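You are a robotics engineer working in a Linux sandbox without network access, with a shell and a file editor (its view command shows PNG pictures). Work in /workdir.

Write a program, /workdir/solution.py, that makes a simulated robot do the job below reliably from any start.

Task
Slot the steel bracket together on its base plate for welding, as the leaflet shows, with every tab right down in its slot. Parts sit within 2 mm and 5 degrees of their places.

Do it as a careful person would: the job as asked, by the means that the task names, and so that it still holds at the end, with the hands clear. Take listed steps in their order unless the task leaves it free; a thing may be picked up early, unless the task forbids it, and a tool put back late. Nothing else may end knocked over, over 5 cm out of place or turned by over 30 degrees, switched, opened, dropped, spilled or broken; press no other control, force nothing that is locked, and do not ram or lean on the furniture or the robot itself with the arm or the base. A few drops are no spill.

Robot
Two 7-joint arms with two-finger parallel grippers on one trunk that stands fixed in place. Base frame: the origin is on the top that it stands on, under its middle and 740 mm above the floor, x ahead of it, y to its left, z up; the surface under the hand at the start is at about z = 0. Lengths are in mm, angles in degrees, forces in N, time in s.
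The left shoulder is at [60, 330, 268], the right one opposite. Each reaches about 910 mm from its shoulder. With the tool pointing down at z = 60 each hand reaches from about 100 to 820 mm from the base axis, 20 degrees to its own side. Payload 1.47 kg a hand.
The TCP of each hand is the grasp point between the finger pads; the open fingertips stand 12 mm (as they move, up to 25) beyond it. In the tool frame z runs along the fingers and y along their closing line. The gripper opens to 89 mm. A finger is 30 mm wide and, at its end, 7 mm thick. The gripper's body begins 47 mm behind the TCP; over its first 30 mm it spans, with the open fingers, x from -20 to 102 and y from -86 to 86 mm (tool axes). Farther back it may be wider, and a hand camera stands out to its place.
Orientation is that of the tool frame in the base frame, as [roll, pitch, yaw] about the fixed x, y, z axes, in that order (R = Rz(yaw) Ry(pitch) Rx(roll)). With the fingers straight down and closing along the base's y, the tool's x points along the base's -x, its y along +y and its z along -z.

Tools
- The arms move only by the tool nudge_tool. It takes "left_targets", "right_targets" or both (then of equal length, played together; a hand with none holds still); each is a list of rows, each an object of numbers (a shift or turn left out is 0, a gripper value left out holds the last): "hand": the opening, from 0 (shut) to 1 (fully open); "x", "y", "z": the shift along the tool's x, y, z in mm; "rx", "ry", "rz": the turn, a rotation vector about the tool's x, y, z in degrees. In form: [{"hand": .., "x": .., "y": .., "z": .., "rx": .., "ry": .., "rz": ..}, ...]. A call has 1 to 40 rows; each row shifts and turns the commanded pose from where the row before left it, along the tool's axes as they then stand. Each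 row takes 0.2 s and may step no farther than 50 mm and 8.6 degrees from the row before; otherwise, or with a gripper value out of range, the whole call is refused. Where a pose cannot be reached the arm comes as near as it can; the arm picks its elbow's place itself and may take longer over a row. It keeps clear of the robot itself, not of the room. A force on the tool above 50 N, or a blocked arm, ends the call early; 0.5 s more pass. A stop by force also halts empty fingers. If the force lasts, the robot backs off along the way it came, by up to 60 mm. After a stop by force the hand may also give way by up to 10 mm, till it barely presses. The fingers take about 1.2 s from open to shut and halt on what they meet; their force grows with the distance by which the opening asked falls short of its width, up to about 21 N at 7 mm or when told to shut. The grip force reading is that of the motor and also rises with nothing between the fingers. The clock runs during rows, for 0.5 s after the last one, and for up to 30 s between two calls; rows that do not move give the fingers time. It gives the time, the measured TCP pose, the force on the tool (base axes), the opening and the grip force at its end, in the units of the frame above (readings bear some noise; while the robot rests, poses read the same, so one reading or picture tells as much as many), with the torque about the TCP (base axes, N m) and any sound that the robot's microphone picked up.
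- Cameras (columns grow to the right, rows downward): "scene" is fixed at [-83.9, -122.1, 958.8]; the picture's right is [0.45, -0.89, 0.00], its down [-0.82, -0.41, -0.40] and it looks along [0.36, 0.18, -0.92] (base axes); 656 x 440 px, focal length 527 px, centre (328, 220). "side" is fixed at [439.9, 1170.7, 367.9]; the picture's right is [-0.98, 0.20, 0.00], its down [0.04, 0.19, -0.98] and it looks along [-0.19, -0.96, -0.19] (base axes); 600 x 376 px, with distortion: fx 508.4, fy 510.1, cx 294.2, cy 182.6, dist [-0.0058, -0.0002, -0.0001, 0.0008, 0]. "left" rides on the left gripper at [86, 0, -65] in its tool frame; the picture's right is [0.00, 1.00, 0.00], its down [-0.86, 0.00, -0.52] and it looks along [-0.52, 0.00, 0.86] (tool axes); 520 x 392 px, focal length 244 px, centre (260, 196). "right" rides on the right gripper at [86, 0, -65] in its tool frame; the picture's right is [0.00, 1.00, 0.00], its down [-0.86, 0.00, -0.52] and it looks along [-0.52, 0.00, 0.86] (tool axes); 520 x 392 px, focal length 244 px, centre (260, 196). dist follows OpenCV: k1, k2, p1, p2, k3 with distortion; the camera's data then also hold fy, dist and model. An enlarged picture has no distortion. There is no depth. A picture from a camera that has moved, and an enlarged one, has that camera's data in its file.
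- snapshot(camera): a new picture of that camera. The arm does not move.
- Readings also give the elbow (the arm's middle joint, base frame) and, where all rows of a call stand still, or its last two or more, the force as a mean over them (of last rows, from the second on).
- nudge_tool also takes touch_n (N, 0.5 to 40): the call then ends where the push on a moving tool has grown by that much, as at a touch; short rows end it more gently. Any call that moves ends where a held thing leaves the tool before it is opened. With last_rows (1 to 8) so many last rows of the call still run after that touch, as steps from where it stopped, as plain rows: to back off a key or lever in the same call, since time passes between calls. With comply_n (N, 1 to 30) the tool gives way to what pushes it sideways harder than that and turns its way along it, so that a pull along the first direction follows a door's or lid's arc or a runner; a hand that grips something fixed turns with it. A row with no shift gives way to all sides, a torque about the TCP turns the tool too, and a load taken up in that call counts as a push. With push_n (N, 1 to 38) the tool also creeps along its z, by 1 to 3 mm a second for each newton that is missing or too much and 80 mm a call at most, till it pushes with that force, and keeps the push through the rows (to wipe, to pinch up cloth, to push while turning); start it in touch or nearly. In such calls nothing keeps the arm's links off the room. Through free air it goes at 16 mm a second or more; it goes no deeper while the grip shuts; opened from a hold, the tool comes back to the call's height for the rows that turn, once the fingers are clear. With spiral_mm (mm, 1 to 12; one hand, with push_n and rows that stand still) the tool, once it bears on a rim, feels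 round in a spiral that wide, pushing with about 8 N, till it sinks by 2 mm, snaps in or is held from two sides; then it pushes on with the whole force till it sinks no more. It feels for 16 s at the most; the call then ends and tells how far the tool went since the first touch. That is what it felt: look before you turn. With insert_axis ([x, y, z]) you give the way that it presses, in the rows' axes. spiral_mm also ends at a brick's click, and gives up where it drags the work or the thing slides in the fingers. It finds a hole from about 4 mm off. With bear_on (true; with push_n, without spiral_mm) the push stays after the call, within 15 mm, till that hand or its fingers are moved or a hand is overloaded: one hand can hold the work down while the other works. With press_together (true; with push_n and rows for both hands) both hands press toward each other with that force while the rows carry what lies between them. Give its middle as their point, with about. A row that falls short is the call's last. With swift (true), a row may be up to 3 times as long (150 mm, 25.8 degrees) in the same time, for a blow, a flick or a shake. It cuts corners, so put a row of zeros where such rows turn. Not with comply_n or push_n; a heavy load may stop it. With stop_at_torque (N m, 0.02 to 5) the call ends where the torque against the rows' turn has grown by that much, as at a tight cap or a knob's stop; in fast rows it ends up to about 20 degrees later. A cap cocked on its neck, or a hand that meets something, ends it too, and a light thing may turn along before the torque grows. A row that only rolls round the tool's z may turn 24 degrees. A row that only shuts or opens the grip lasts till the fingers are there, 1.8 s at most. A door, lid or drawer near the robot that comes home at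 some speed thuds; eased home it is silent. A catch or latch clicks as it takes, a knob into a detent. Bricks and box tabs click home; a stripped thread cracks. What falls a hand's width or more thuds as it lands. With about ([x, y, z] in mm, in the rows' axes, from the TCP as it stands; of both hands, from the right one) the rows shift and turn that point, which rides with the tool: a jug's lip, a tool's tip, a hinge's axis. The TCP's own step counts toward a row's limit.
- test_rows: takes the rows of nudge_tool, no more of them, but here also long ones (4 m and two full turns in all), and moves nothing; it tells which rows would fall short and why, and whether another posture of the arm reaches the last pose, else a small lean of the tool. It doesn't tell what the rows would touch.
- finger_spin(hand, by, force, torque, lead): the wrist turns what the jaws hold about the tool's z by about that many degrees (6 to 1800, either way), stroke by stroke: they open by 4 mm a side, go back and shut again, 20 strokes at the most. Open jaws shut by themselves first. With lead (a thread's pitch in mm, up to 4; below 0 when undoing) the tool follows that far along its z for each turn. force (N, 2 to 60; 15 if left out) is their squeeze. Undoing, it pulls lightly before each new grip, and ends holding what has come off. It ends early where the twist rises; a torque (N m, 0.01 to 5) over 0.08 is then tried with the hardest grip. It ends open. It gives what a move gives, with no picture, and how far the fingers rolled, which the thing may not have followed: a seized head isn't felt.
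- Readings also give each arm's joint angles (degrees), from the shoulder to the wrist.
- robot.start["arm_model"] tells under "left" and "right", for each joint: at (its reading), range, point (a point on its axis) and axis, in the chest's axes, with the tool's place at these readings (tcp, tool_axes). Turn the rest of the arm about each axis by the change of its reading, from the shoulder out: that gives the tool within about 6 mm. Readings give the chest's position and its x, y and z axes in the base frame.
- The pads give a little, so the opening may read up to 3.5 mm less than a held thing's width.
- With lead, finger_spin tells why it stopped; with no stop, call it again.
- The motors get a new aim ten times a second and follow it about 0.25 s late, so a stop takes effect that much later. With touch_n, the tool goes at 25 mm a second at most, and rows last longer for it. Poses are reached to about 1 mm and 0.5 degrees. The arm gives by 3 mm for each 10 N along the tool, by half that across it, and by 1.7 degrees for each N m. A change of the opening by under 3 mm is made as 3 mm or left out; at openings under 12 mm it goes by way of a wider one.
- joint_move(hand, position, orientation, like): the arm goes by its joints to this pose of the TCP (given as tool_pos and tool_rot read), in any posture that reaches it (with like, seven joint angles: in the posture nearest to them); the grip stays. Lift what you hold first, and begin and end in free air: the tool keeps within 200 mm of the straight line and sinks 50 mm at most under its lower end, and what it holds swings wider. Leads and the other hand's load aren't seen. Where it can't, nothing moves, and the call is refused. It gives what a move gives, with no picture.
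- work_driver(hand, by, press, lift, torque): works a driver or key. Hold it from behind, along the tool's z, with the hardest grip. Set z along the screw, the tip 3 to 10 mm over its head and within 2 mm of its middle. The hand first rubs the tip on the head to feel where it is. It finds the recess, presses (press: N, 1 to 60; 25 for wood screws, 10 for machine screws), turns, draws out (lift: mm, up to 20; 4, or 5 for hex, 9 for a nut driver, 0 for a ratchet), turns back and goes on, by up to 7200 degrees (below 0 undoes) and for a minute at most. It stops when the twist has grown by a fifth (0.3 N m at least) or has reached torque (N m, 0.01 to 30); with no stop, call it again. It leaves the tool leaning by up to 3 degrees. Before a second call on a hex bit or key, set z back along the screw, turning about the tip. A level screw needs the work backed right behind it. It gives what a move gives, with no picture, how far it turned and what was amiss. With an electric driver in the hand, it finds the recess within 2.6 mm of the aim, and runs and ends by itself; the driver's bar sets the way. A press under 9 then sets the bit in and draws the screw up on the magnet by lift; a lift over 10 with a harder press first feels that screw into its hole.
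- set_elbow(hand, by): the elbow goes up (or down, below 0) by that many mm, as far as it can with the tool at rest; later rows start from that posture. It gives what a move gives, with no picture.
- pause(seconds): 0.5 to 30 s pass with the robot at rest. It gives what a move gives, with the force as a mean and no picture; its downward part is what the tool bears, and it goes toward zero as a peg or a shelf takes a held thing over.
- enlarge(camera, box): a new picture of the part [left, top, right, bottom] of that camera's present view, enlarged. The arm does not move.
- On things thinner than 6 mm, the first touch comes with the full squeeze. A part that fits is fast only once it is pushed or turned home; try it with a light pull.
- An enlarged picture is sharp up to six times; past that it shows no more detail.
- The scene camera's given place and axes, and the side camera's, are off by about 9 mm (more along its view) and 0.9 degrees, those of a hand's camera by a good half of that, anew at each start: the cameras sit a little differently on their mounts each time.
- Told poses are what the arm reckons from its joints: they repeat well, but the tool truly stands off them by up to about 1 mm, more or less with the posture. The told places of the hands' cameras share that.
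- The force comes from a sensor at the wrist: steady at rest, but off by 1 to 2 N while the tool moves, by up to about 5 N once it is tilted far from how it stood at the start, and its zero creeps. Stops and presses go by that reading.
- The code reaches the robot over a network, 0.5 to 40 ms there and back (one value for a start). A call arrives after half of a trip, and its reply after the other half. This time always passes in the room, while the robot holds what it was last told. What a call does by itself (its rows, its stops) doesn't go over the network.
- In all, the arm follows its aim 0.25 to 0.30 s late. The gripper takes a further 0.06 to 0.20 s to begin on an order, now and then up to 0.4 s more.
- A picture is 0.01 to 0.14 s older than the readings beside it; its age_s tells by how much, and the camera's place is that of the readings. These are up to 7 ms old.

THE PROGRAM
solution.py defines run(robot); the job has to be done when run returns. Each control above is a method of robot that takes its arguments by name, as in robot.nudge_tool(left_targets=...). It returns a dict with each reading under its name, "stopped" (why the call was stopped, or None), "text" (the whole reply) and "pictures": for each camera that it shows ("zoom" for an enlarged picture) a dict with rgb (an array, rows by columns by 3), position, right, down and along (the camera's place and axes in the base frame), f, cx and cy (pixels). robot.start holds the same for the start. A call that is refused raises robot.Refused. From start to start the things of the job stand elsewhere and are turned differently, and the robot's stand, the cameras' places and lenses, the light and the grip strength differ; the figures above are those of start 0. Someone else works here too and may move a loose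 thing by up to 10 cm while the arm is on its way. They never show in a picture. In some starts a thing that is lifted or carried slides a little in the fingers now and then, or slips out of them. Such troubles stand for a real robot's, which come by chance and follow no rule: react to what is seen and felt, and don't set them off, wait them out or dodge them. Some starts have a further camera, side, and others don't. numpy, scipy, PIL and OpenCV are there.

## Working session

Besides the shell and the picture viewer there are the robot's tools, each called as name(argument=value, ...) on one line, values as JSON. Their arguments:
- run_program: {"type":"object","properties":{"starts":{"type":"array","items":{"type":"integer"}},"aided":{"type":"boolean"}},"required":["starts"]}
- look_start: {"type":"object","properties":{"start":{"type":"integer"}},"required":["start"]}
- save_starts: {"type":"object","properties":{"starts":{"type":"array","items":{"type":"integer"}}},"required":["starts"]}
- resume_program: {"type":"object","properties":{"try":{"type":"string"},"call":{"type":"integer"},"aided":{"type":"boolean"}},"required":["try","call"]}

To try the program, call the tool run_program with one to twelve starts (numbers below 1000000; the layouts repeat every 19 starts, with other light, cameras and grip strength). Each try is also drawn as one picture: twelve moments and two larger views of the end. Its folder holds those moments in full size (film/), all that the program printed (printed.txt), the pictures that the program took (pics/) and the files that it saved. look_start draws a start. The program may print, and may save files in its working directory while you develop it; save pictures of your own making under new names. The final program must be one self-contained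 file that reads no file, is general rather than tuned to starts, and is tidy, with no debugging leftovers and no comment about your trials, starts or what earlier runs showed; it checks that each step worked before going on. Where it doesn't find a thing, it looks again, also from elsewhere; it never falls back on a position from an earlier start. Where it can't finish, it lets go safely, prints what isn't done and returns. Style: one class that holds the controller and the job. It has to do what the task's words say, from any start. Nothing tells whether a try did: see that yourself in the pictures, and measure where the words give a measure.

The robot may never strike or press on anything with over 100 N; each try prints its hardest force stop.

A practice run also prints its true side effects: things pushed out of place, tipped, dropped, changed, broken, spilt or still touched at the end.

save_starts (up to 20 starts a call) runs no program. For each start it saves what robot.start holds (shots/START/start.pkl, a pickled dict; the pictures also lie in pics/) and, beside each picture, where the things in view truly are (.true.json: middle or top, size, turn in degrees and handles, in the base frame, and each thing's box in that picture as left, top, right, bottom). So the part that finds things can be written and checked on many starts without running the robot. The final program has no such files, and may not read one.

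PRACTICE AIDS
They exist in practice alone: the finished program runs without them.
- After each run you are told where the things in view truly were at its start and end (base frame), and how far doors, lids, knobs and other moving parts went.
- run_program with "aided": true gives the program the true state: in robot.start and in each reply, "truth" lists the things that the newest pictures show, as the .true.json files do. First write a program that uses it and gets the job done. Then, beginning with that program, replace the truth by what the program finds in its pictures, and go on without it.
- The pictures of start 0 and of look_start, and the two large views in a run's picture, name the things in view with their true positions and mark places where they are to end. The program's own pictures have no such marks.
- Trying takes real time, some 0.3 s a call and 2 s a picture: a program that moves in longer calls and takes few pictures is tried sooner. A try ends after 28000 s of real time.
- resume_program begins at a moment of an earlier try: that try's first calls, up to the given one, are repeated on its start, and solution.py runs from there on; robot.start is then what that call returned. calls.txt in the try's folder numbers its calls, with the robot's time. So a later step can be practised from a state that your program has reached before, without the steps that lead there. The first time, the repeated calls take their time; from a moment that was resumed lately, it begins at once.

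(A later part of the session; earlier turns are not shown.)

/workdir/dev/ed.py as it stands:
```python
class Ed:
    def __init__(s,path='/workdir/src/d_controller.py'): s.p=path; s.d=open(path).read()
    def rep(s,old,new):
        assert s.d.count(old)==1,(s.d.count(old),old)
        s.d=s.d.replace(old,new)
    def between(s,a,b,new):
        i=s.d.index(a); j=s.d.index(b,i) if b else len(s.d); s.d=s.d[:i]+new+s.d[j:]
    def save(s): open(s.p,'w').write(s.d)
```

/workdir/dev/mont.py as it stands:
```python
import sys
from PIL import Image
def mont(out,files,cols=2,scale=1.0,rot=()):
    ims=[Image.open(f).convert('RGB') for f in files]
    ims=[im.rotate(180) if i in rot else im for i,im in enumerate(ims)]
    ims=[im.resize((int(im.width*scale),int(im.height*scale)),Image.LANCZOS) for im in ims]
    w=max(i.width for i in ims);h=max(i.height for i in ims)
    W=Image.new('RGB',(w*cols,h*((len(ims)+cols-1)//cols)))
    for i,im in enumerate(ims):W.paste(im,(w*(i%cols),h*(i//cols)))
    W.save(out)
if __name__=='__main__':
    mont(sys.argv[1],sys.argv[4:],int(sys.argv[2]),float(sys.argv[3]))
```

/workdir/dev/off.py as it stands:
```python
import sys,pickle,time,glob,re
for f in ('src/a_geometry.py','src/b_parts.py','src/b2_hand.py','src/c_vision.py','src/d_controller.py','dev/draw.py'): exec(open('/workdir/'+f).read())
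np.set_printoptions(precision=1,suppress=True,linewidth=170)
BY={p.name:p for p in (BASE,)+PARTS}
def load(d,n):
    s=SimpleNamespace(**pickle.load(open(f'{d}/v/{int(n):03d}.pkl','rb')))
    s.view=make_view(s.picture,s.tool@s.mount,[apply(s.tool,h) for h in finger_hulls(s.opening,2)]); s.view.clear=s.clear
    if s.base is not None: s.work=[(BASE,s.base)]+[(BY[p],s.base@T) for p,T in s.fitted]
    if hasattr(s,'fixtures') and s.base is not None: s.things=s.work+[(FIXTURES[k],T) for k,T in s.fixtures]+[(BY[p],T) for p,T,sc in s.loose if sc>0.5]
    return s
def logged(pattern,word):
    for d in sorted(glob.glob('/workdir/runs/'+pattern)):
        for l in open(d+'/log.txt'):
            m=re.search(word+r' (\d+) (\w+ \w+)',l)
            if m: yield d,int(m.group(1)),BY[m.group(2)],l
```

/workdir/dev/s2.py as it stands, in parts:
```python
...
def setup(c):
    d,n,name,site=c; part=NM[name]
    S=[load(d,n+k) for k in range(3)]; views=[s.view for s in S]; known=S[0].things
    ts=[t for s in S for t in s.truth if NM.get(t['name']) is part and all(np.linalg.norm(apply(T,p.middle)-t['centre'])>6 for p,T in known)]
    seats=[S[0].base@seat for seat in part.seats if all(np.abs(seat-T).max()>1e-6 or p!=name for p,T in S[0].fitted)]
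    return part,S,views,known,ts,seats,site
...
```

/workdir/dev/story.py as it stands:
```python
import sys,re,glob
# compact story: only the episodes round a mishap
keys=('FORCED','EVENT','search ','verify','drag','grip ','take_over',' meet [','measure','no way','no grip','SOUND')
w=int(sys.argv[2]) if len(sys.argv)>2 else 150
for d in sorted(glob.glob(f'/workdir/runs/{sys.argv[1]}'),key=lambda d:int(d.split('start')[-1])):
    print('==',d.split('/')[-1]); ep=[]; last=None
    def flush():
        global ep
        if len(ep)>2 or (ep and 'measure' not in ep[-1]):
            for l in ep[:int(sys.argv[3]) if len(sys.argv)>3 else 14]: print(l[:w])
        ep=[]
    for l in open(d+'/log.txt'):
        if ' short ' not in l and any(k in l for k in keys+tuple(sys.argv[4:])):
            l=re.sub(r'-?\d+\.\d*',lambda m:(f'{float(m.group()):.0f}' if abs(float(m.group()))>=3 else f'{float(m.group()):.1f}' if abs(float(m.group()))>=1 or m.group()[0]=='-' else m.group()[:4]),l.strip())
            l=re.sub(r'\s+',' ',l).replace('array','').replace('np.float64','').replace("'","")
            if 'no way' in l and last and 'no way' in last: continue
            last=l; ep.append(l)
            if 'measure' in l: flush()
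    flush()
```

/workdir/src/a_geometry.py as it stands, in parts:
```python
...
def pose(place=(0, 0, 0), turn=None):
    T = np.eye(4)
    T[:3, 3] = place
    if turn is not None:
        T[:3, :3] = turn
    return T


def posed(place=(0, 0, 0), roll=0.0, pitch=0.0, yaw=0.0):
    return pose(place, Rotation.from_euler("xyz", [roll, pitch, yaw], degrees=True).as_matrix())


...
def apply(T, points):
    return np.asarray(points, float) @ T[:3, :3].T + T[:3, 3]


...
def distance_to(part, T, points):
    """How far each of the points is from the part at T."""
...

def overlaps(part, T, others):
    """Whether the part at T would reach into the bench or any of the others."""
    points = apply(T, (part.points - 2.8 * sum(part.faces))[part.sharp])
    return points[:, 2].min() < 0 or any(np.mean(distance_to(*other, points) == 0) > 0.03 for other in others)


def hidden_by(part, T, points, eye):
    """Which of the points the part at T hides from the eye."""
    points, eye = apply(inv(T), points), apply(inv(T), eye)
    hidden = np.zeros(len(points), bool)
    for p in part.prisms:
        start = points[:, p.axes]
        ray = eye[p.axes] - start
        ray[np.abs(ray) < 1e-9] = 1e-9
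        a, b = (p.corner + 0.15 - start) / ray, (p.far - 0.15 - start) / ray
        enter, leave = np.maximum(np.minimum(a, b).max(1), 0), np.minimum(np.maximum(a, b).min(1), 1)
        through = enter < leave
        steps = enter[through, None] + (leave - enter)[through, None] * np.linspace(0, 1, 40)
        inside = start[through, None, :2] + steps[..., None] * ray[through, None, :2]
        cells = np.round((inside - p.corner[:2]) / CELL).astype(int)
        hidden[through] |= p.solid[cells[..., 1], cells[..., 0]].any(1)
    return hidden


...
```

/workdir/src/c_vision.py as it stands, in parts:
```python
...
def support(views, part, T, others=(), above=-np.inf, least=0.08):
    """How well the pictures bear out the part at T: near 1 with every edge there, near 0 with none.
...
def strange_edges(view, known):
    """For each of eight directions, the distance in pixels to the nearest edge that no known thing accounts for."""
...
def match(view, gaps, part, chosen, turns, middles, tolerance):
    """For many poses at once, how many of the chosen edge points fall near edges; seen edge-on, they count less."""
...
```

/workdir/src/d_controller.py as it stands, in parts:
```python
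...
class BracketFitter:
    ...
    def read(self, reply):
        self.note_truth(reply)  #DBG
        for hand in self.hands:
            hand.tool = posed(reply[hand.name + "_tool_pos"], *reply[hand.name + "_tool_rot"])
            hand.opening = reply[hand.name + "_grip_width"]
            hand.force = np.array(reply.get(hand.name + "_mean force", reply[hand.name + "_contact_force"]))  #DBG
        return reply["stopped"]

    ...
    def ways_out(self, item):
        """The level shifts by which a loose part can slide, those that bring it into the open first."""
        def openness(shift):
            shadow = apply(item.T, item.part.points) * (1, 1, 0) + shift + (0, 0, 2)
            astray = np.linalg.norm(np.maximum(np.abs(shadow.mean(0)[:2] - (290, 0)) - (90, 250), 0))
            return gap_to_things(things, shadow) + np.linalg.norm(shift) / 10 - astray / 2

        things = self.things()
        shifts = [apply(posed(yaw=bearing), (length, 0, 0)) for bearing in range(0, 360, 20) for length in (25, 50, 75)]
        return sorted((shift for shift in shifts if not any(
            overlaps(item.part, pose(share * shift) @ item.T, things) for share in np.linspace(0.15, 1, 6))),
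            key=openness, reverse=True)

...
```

View /tmp/m.png

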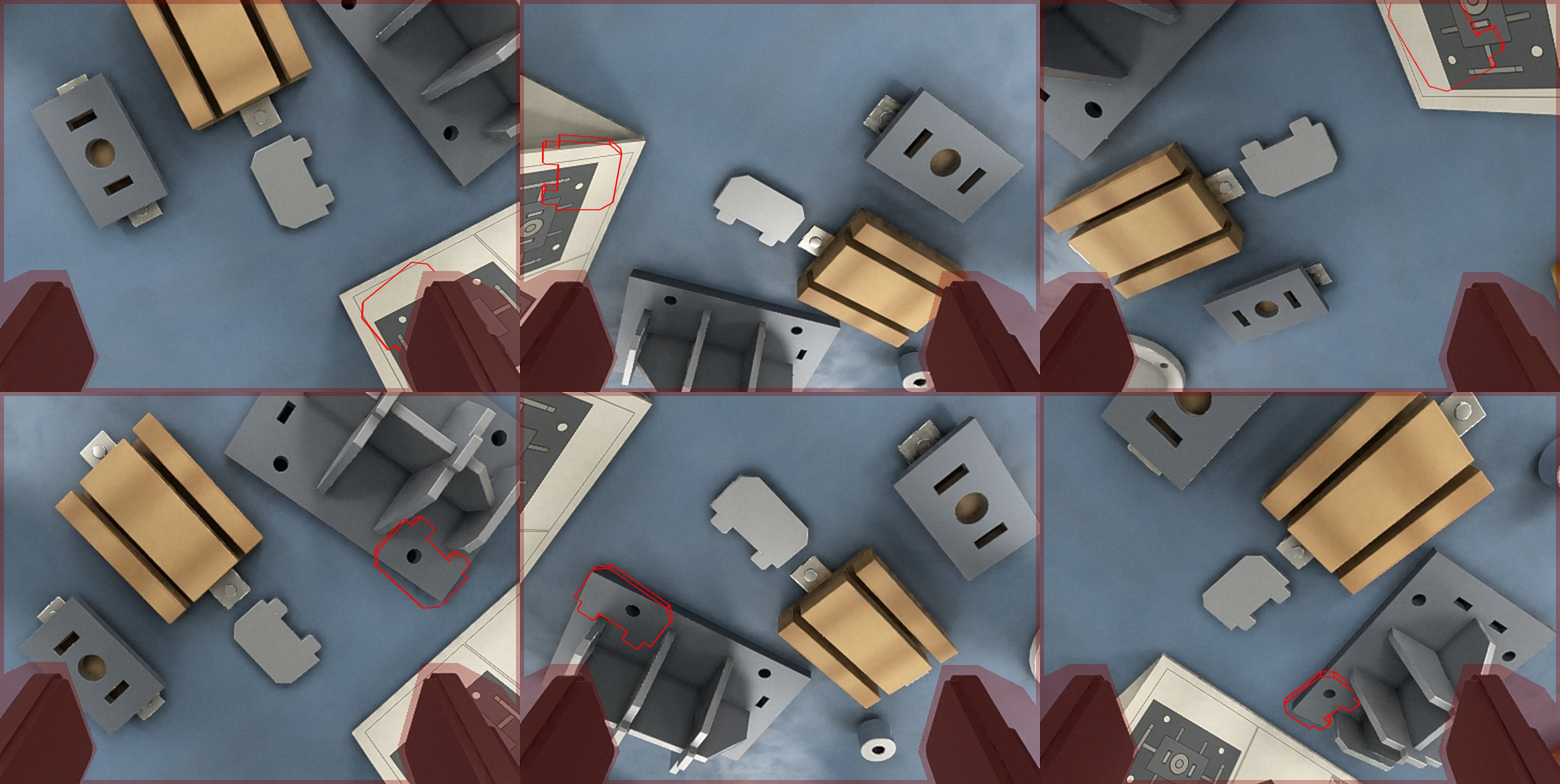

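```bash
cd /workdir && export OMP_NUM_THREADS=1 OPENBLAS_NUM_THREADS=1; python3 dev/s2.py 017_start4 65 | head -8; cat > /tmp/t.py <<'EOF'
exec(open('/workdir/dev/s2.py').read().split("if __name__")[0])
part,S,views,known,ts,seats,site=setup(('/workdir/runs/017_start4',65,'end plate',np.array([328,-215,15.])))
T=fit(views,part,posed((332,-176,3),90,0,0),(4,4,4,6,6,6),3,known); print(T[:3,3],support(views,part,T,known,least=.5),overlaps(part,T,known))
gaps=[strange_edges(v,known) for v in views]
sharp=np.flatnonzero(part.sharp)
for tol in (7,4,2):
    print(tol,[match(v,g,part,sharp,np.float32(T[None,:3,:3]),np.float32(apply(T,part.middle)[None]),tol) for v,g in zip(views,gaps)])
W=posed((460,-165,12),-95,8,91)
for tol in (7,4,2):
    print(tol,[match(v,g,part,sharp,np.float32(W[None,:3,:3]),np.float32(apply(W,part.middle)[None]),tol) for v,g in zip(views,gaps)])
cv2.imwrite('/tmp/m.png',np.hstack([np.uint8(g.min(0)==0)*255 for g in gaps]))
EOF
python3 /tmp/t.py
```

```text
truth {((329.0, -190.0, 3.0), 180.0, 90)} site [ 328.3 -214.7   15. ]
0.77 True 2.2 [ 331.1 -189.7    2.7] [ 0.  1. -0.] [ 330.9 -189.7    2.7] [-0.  1.  0.]
0.77 True 2.2 [ 331.1 -189.7    2.7] [-0. -1. -0.] [ 331.4 -189.3    5.5] [ 0.  -1.  -0.1]
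0.77 True 2.1 [ 331.1 -189.6    2.8] [-0. -1. -0.] [ 332.1 -189.7   14. ] [ 0.4 -0.9  0. ]
0.25 True 119.3 [ 446.3 -174.3   17.8] [ 0.5 -0.8 -0.2] [ 445.9 -174.3   19.2] [ 0.5 -0.9 -0. ]
0.15 False 117.1 [ 443.4 -165.1    7.5] [-0.1  1.   0. ] [ 443.3 -165.     8.2] [-0.1  1.   0.1]
0.15 True 116.9 [ 442.9 -165.    11.4] [0.2 1.  0.2] [ 442.9 -165.9   10.8] [0.2 1.  0.1]
0.27 False 119.6 [ 446.6 -171.2   13.2] [ 0.3 -0.9 -0.2] [ 445.1 -170.9   15.1] [ 0.4 -0.9 -0.1]
[ 331.2 -175.9    2.8] 0.7691652516984323 True
7 [array([4.4]), array([4.1]), array([3.9])]
4 [array([4.4]), array([3.9]), array([3.7])]
2 [array([4.1]), array([3.5]), array([3.3])]
7 [array([2.5]), array([2.5]), array([2.7])]
4 [array([2.]), array([2.1]), array([2.2])]
2 [array([1.4]), array([1.7]), array([1.7])]
```

View /tmp/m.png

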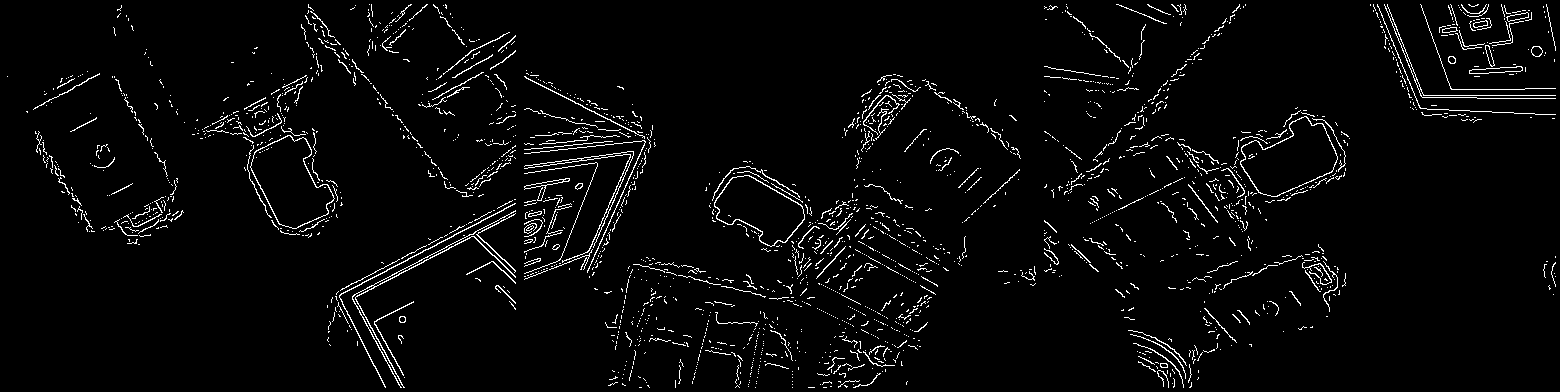

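```bash
cd /workdir && cat > /tmp/e.py <<'EOF'
import sys; sys.path.insert(0,'dev')
from ed import Ed
e=Ed('src/a_geometry.py')
e.between('def overlaps(','def hidden_by','''def overlaps(part, T, others, share=0.15):
    """Whether the part at T would reach well into the bench, or with this share of it into any of the others."""
    points = apply(T, (part.points - 2.8 * sum(part.faces))[part.sharp])
    return points[:, 2].min() < -3 or any(np.mean(distance_to(*other, points) == 0) > share for other in others)


''')
e.save()
e=Ed()
e.rep("overlaps(item.part, pose(share * shift) @ item.T, things) for","overlaps(item.part, pose(share * shift) @ item.T, things, 0.02) for")
e.save()
EOF
python3 /tmp/e.py; export OMP_NUM_THREADS=1 OPENBLAS_NUM_THREADS=1; python3 dev/story.py '017_start[5789]' 125 12 | grep -v -e 'no way' -e SOUND -e ' meet ' -e FORCED | cut -c1-125; python3 dev/summ.py 017 | grep -v -e EVENT -e SOUND | cut -c1-200
```

```text
== 017_start5
81 grip left [310 265 73 180 0. 180] tips [ 0. 0. 34] 6 24 True cost 0.33 beyond 0
101 EVENT (long web, [353, 116, 35], 79, 0)
123 search 15 3 long web 0.59 [ 353 116 9 0.6 -0.1 -101] [352 117 15 ] (0, ([-0.3, 0.2 , 0.1 ]), -0.3, 0)
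146 verify 18 3 long web 0.67 [353 116 9 -0.1 -0.2 79] [353 116 35 ] (0, ([-0.4 , 0.26, 0.04]), -0.3, 0)
162 grip right [333 -65 68 180 0. 180] tips [-23 0. 29] 6 24 True cost 0.33 beyond 0
177 EVENT (cross rib, [370, -65, 42], 1.0, 5) (end plate, [310, -115, 29], 0.0, 0)
193 search 24 3 cross rib 0.69 [ 367 -65 12 0.21 -5 -179] [309 -64 15 ] (0, ([-0.7 , 0.41, -0.3]), 0.0, 5)
216 verify 27 3 cross rib 0.72 [ 366 -64 12 0.05 -5 -179] [369 -65 42] (1, ([-1.1, 0.57, -0.3]), -0.2, 5)
216 grip right [ 394 -64 64 -180 -5 -179] tips [-23 0. 29] 6 24 True cost 0.39 beyond 0
572 grip right [ 99 -183 37 180 15 60] tips [-2.7 -5 6 ] 32 44 True cost 3 beyond 15
597 EVENT (long web, [353, 116, 35], 79, 0) (cross rib, [358, 141, 39], -12, 0) (end plate, [368, 188, 24], -11, 0) (cross ri
616 search 85 3 round boss 0.54 [254 71 16 -89 30 79] [353 116 15 ] (0, ([-0.0, 0.17, -0.1 ]), 0.1, 90)
644 verify 88 3 round boss 0.60 [254 71 15 -90 31 78] [247 72 16 ] (1, ([-0.2, -0.0, -1.0]), -0.8, 90)
644 no grip (forced)
644 drag left [ 247 72 55 -180 0. -150 ] [-38 65 0. ]
682 search 91 3 round boss 0.57 [240 85 15 -90 11 81] [254 71 15 ] (0, ([-0.1, 0.13, -1.0]), 0.0, 90)
703 verify 94 3 round boss 0.51 [240 85 15 -89 17 81] [233 86 15] (0, ([-0.2, -0.0, -0.9]), -0.4, 90)
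703 grip left [ 246 84 30 -178 -1.4 170] tips [ 2.5 9 -5 ] 32 44 False cost 5 beyond 0
750 take_over 99 round boss 0.82 [ 0.07 -0.0 0.14 -0.9 0.49 -0.0] (1, ([ 0.5 , 0.83, -0.9]), -61, 46)
== 017_start7
80 grip left [260 265 73 180 0. 180] tips [ 0. 0. 34] 6 24 True cost 0.33 beyond 0
98 EVENT (long web, [278, 157, 13], 55, 90)
117 search 15 3 long web 0.85 [ 256 171 13 -90 0.35 -125 ] [255 167 15 ] (0, ([-0.4, -0.4, -0.4]), 0.2, 90)
140 verify 18 3 long web 0.87 [256 171 12 90 -0.1 55] [278 157 13] (0, ([-0.4, -0.3 , -0.6]), 0.1, 90)
140 grip left [ 281 154 31 -180 0.06 -125] tips [-0.0 -2.5 30 ] 60 72 False cost 6 beyond 0
176 take_over 23 long web 0.79 [ 0.14 -0.9 0.29 -0.1 0.06 -0.4] (0, ([-0.6 , 0.17, -0.1 ]), -0.1, 45)
227 measure [29, 30] long web 0.74 [ 0.21 -0.4 -0.5 -0.2 -0.1 0.04] (0, ([0.27, 0.08, 0.02]), -0.2, 0)
520 grip right [ 304 -204 26 -180 0. -179] tips [ 0. 0. -8] 56 68 True cost 0.34 beyond 0
540 EVENT (long web, [250, 108, 35], 123, 0) (cross rib, [236, 129, 39], 33, 0) (end plate, [209, 170, 24], 33, 0) (cross rib
560 search 78 3 top plate 0.78 [212 27 8 -12 3 137] [250 108 15 ] (0, ([-0.1, -0.4, 0.34]), -0.1, 12)
586 verify 81 3 top plate 0.83 [211 27 8 12 -3 -43] [211 27 12] (0, ([-0.3, -0.5, -0.3]), -0.1, 12)
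586 no grip (forced)
586 drag left [ 211 26 42 -180 0. -150 ] [-70 -26 0. ]
625 search 84 3 top plate 0.82 [166 6 -0.3 -0.2 0.09 128] [211 27 15 ] (0, ([-0.5 , 0.1 , -0.3]), 0.3, 0)
652 verify 87 3 top plate 0.82 [166 6 -0.1 -0.8 -0.2 128] [166 6 4] (0, ([-0.2, 0.03, -0.1]), 0.3, 0)
652 grip left [ 166 6 24 -179 0.16 -52] tips [0. 0. 2.5] 56 68 True cost 2.5 beyond 0
708 measure [96, 97] top plate 0.79 [-0.3 0.12 -0.2 -0.2 -0.1 -0.1 ] (0, ([-0.3, 0.28, -0.4]), -0.2, 0)
723 grip right [ 248 -322 35 180 0. 151] tips [0. 0. 3] 32 44 True cost 0.01 beyond 0
740 EVENT (round boss, [266, -346, 16], 37, 90)
761 search 101 3 round boss 0.64 [ 262 -340 16 91 -71 36] [ 248 -322 15 ] (0, ([-0.1, 0.25, 0.01]), -0.9, 90)
786 verify 104 3 round boss 0.73 [ 262 -340 16 104 90 50] [ 266 -346 16] (0, ([-0.1, 0.27, 0.12]), 13, 90)
786 grip right [ 263 -342 31 180 -0.0 126] tips [ 10 -0.0 2.6] 32 44 False cost 5 beyond 0
847 search 110 3 round boss 0.64 [ 262 -340 16 91 -47 36] [ 262 -340 15 ] (0, ([ 0.13, -0.6, 0.48]), -1.5, 90)
872 verify 113 3 round boss 0.72 [ 262 -340 16 -90 -32 -143] [ 266 -346 15] (0, ([ 0.09, -0.3, 0.9 ]), -0.5, 90)
872 grip right [ 264 -341 31 -178 0.3 127 ] tips [-5 8 2.6 ] 32 44 False cost 5 beyond 0
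912 take_over 118 round boss 0.44 [ 0.36 -0.8 -1.0 -0.9 0.7 0.25] (1, ([-0.5, -1.2, -0.2]), 76, 54)
967 measure [124, 125] round boss 0.70 [-1.1 0.02 0.34 -0.2 0.72 0.02] (0, ([ 0. , -0.2, -0.8]), -76, 0)
== 017_start8
94 EVENT (long web, [261, 215, 40], 0.0, 0) (cross rib, [260, 265, 44], 0.0, 0) (end plate, [260, 315, 29], 0.0, 0)
110 search 15 3 long web 0.67 [261 215 15 -0.5 -0.0 0.2 ] [260 216 15 ] (0, ([0.13, 0.06, 0.52]), 0.2, 0)
134 verify 18 3 long web 0.70 [ 261 215 15 0.03 0.01 -180] [261 215 41] (0, ([-0.0 , 0.14, 0.42]), 0.3, 0)
134 grip left [ 261 215 73 -180 0.01 -180] tips [ 0. 0. 34] 6 24 True cost 0.33 beyond 0
187 measure [27, 28] long web 0.78 [-0.2 0.06 -0.6 0.05 -0.1 0.03] (0, ([ 0.57, -0.5, 0.21]), -0.5, 0)
202 grip right [ 283 -115 68 180 0. 180] tips [23 -0.0 29] 6 24 True cost 0.33 beyond 0
217 EVENT (cross rib, [276, -115, 44], 0.0, 0) (end plate, [260, -165, 29], 0.0, 0)
232 search 32 3 cross rib 0.65 [ 275 -115 14 -0.2 -0.1 0.21] [ 260 -115 15 ] (0, ([-0.6, 0.2 , -0.1]), 0.2, 0)
256 verify 35 3 cross rib 0.68 [ 275 -115 14 -0.1 -0.1 0.01] [ 275 -115 44] (0, ([-0.9, -0.0, -0.4]), 0.0, 0)
256 grip right [ 298 -115 68 -180 0.05 -180] tips [23 -0.0 29] 6 24 True cost 0.33 beyond 0
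324 measure [48, 49] cross rib 0.64 [-0.6 0. -0.4 0.1 0.32 -0.1 ] (0, ([0.24, 0.48, 0.07]), 0.4, 0)
340 grip left [283 265 68 180 0. 180] tips [23 -0.0 29] 6 24 True cost 0.33 beyond 0
358 EVENT (long web, [213, 45, 35], -16, 0) (cross rib, [260, 136, 8], 91, 94) (cross rib, [237, 37, 39], -107, 0)
373 search 53 3 cross rib 0.79 [231 136 10 -94 -7 -89] [189 53 15 ] (0, ([ 0.08, 0.42, -0.3]), -0.4, 94)
400 verify 56 3 cross rib 0.85 [231 136 10 -94 -8 -89] [260 136 8] (0, ([0.02, 0.11, 0.08]), -0.4, 94)
400 no grip (forced)
400 drag left [ 260 136 37 -180 0. -150 ] [75 0. 0.]
440 search 59 3 cross rib 0.77 [240 140 10 93 7 88] [231 136 15 ] (0, ([0.33, 0.5 , 0.29]), 0.3, 93)
463 verify 62 3 cross rib 0.86 [240 140 10 93 7 88] [269 138 8] (0, ([ 0.31, 0.54, -0.1]), 0.4, 93)
463 grip left [275 140 24 177 -7 -92] tips [-0.0 -2.5 34] 68 80 False cost 6 beyond 0
496 take_over 67 cross rib 0.71 [-0.4 0.36 -0.1 0.7 0.17 -0.2] (0, ([-0.9, 0.3 , 0.26]), -0.4, 45)
766 grip right [ 150 -226 37 180 15 105] tips [ 1.4 -5 6 ] 32 44 True cost 2.9 beyond 21
787 EVENT (round boss, [229, -208, 15], 103, 180)
792 play right 10 {} [ 155 -234 170 180 -7 102] [ 18 5 -14] 84 stopped in row 6 (right hand): the arm was blocked (arm near t
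800 search 109 3 round boss 0.64 [ 229 -208 21 -180 0.67 16] [ 151 -227 15 ] (0, ([-0.2, -0.2 , -0.9]), -87, 180)
822 verify 112 3 round boss 0.55 [ 229 -208 21 -179 -0.0 13] [ 229 -208 14] (1, ([-0.5, 0.16, -1.0]), -90, 180)
822 no grip (forced)
822 drag right [ 229 -208 53 180 0. 150 ] [ 70 -26 0. ]
860 search 115 3 round boss 0.64 [ 261 -217 21 179 -1.2 -117] [ 229 -208 15 ] (1, ([-0.4, 0.14, -1.2]), -38, 180)
881 verify 118 3 round boss 0.58 [ 261 -217 21 -180 -0.2 -176] [ 261 -217 14] (1, ([-0.4, 0.3 , -1.1]), 83, 180)
881 grip right [ 261 -217 30 -180 0.09 109] tips [ 0. 0. 16] 32 44 False cost 4 beyond 0
916 take_over 123 round boss 0.52 [ 0.59 0.15 -0.1 0.14 -2.0 -0.3] (0, ([-0.1, 0.08, 0.24]), 0.3, 105)
963 measure [129, 130] round boss 0.80 [-0.7 0.43 0.38 0.71 0.28 0.03] (0, ([-0.4, 0.59, -0.1]), 38, 0)
== 017_start9
141 grip right [ 334 -64 68 180 0. -180] tips [23 -0.0 29] 6 24 True cost 0.34 beyond 0
157 EVENT (cross rib, [322, -65, 44], 0.0, 0) (end plate, [310, -115, 29], 0.0, 0)
171 search 24 3 cross rib 0.59 [322 -64 14 0.35 -0.4 -0.4] [311 -65 15 ] (0, ([ 0.06, 0.95, -0.1]), -0.4, 0)
203 verify 27 3 cross rib 0.63 [322 -64 15 -0.0 -0.2 -0.2] [322 -64 44] (1, ([-0.4, 1.2, 0.22]), -0.2, 0)
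203 grip right [ 344 -64 68 -180 0.17 180] tips [23 -0.0 29] 6 24 True cost 0.33 beyond 0
270 play right 5 {push_n: 10, insert_axis: [0.00, -0.0, 0.99], spiral_mm: 2} [223 102 62 180 -1.0 97] [-1.1 -1.9 5] 6 stopped
449 grip right [ 334 -114 52 180 0. -180] tips [23 -0.0 13] 6 24 True cost 0.56 beyond 0
469 EVENT (long web, [246, 127, 35], 7, 0) (cross rib, [270, 130, 39], 97, 0) (cross rib, [221, 124, 39], -83, 0) (end plate,
488 search 67 3 end plate 0.78 [132 105 6 73 -4 88 ] [172 118 15 ] (1, ([ 0.24, -0.5 , -0.8]), -0.5, 72)
509 verify 70 3 end plate 0.86 [132 105 6 73 -4 87] [145 104 10] (1, ([-0.0, -0.6, -1.2 ]), -0.5, 72)
509 grip left [125 104 25 176 2.1 177] tips [-0.0 1.2 -6] 64 76 False cost 9 beyond 0
555 take_over 75 end plate 0.72 [ 0.01 -1.5 -1.1 -0.7 -0.1 0.02] (1, ([0.49, 1.6, 0.43]), 0.9, 38)
609 measure [81, 82] end plate 0.74 [ 0.38 -0.4 0.1 -0.6 0.08 -0.0] (0, ([0.47, 0.82, 0.12]), 0.1, 0)
681 grip left [ 427 63 35 180 0. -150] tips [0. 0. 3] 32 44 True cost 0.00 beyond 0
698 EVENT (round boss, [475, 29, 15], 88, 180)
712 search 95 3 round boss 0.63 [ 475 29 22 178 -0.6 -154 ] [427 62 15 ] (0, ([ 0.3 , -0.2, -0.1]), -62, 180)
736 verify 98 3 round boss 0.60 [ 475 29 22 -180 0.48 -154] [475 29 15] (0, ([-0.3, 0.34, 0.04]), -62, 180)
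736 grip left [ 475 29 31 -180 0.48 -154] tips [ 0. -0.0 16] 32 44 False cost 4 beyond 0
773 take_over 103 round boss 0.54 [ 0.64 0.28 -0.2 0.18 -2.1 0.01] (1, ([ 0.49, -0.0 , 0.92]), -19, 104)
819 measure [109, 110] round boss 0.80 [ 0.62 0.41 0.12 -0.0 -0.3 0.03] (1, ([ 0.53, 0.76, -0.8 ]), 2.1, 0)
017_start4 confirm [0.66, 0.66, 0.67] base [0.62, 0.71] held [0.56, 0.57, 0.58] touches 9 spirals 2 noway 1 cal ['0.83', '1.77']
      988    play right 24  [ 280.5 -139.9  203.7 -179.1   -0.9   69.1] [ 0.5 -7.1 -0.6] 87.60 stopped in row 7 (left hand): the force on the tool passed its limit at 60 N (the readings are from after
      1113    play right 30  [309.  -49.5 179.3 177.    7.4  47.9] [-0.6  1.4  0.6] 88.70 stopped in row 9 (left hand): the force on the tool passed its limit at 60 N (the readings are from after the 
      slide 266 43 cross rib 0.56 -3.26 -1.73 -0.28 err 3
      slide 716 94 end plate 0.60 3.55 -1.09 -1.49 err 1
017_start5 confirm [0.56, 0.6, 0.64] base [0.57, 0.57] held [0.53, 0.61, 0.68] touches 1 spirals 0 noway 0 cal ['1.40', '2.19']
017_start6 confirm [0.65, 0.68, 0.68] base [0.02, 0.19] held [0.57, 0.58, 0.59] touches 3 spirals 2 noway 0 cal ['0.97', '2.00']
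      182    play right 19  [306.1 -23.2 156.9 179.    0.1 141.5] [-0.3 -0.2 -0.2] 0.00 stopped in row 12 (right hand): the held thing left the tool; the commanded pose is now the measured one
      slide 106 15 long web 0.75 0.38 -4.07 -0.02 err 0
      slide 465 51 cross rib 0.76 -2.29 -2.8 3.31 err 0
      slide 469 53 cross rib 0.71 -3.2 -3.78 4.86 err 0
      slide 919 115 top plate 0.64 -0.21 -5.86 0.18 err 0
017_start7 confirm [0.46, 0.47, 0.51] base [0.37, 0.41] held [0.68, 0.68, 0.7] touches 2 spirals 0 noway 0 cal ['0.72', '0.89']
017_start8 confirm [0.47, 0.55, 0.6] base [0.64, 0.67] held [0.55, 0.6, 0.62] touches 3 spirals 0 noway 0 cal ['0.66', '0.95']
      92    play left 14  [260.3 215.5 119.  179.6   0.1 179.9] [-0.2  0.1 -0.3] 0.00 stopped in row 7 (left hand): the held thing left the tool; the commanded pose is now the measured one
      792    play right 10  [ 155.2 -233.8  170.5  180.    -7.1  102.1] [ 18.2   5.3 -14.1] 83.50 stopped in row 6 (right hand): the arm was blocked (arm near the robot's body); the commanded pose is 
017_start9 confirm [0.44, 0.55, 0.62] base [0.61, 0.63] held [0.56, 0.59, 0.59] touches 5 spirals 2 noway 0 cal ['2.03', '1.28']
017_start10 confirm [0.42, 0.49, 0.59] base [0.6, 0.6] held [0.55, 0.61, 0.66] touches 2 spirals 1 noway 1 cal ['1.13', '0.78']
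      425    play left 14  [ 328.9  263.7  150.4 -179.8    0.1  179.7] [-0.2 -0.2  0.8] 0.00 stopped in row 11 (left hand): the held thing left the tool; the commanded pose is now the measured one
      slide 876 113 round boss 0.73 -1.38 -1.22 2.76 err 1
017_start11 confirm [0.64, 0.65, 0.66] base [0.65, 0.65] held [0.6, 0.64, 0.65] touches 7 spirals 2 noway 0 cal ['0.88', '1.22']
```

```bash
cd /workdir && grep -h '    base ' runs/017_start7/log.txt | awk '$4<0.55' | cut -c1-140; grep -h '    base ' runs/01[67]_start*/log.txt | awk '{print $4}' | sort -n | head -30 | tr '\n' ' '; n=$(grep -h '    base ' runs/017_start7/log.txt | awk '$4<0.5 {printf "runs/017_start7/v/%03d.jpg ", $3}'); python3 dev/mont.py /tmp/m.png 3 0.5 $n
```

```text
951    base 120 0.37 [249.73 108.53   9.88  -0.03   0.1  122.85] (0, array([-0.26,  0.52, -0.12]), -0.2, 0)
954    base 122 0.41 [249.82 107.81   9.97  -0.06  -0.06 122.69] (0, array([-0.18, -0.19, -0.03]), -0.3, 0)
0.00 0.00 0.02 0.05 0.07 0.19 0.26 0.36 0.37 0.38 0.41 0.52 0.53 0.55 0.57 0.57 0.58 0.58 0.60 0.60 0.60 0.60 0.61 0.61 0.61 0.61 0.61 0.62 0.62 0.62 
```

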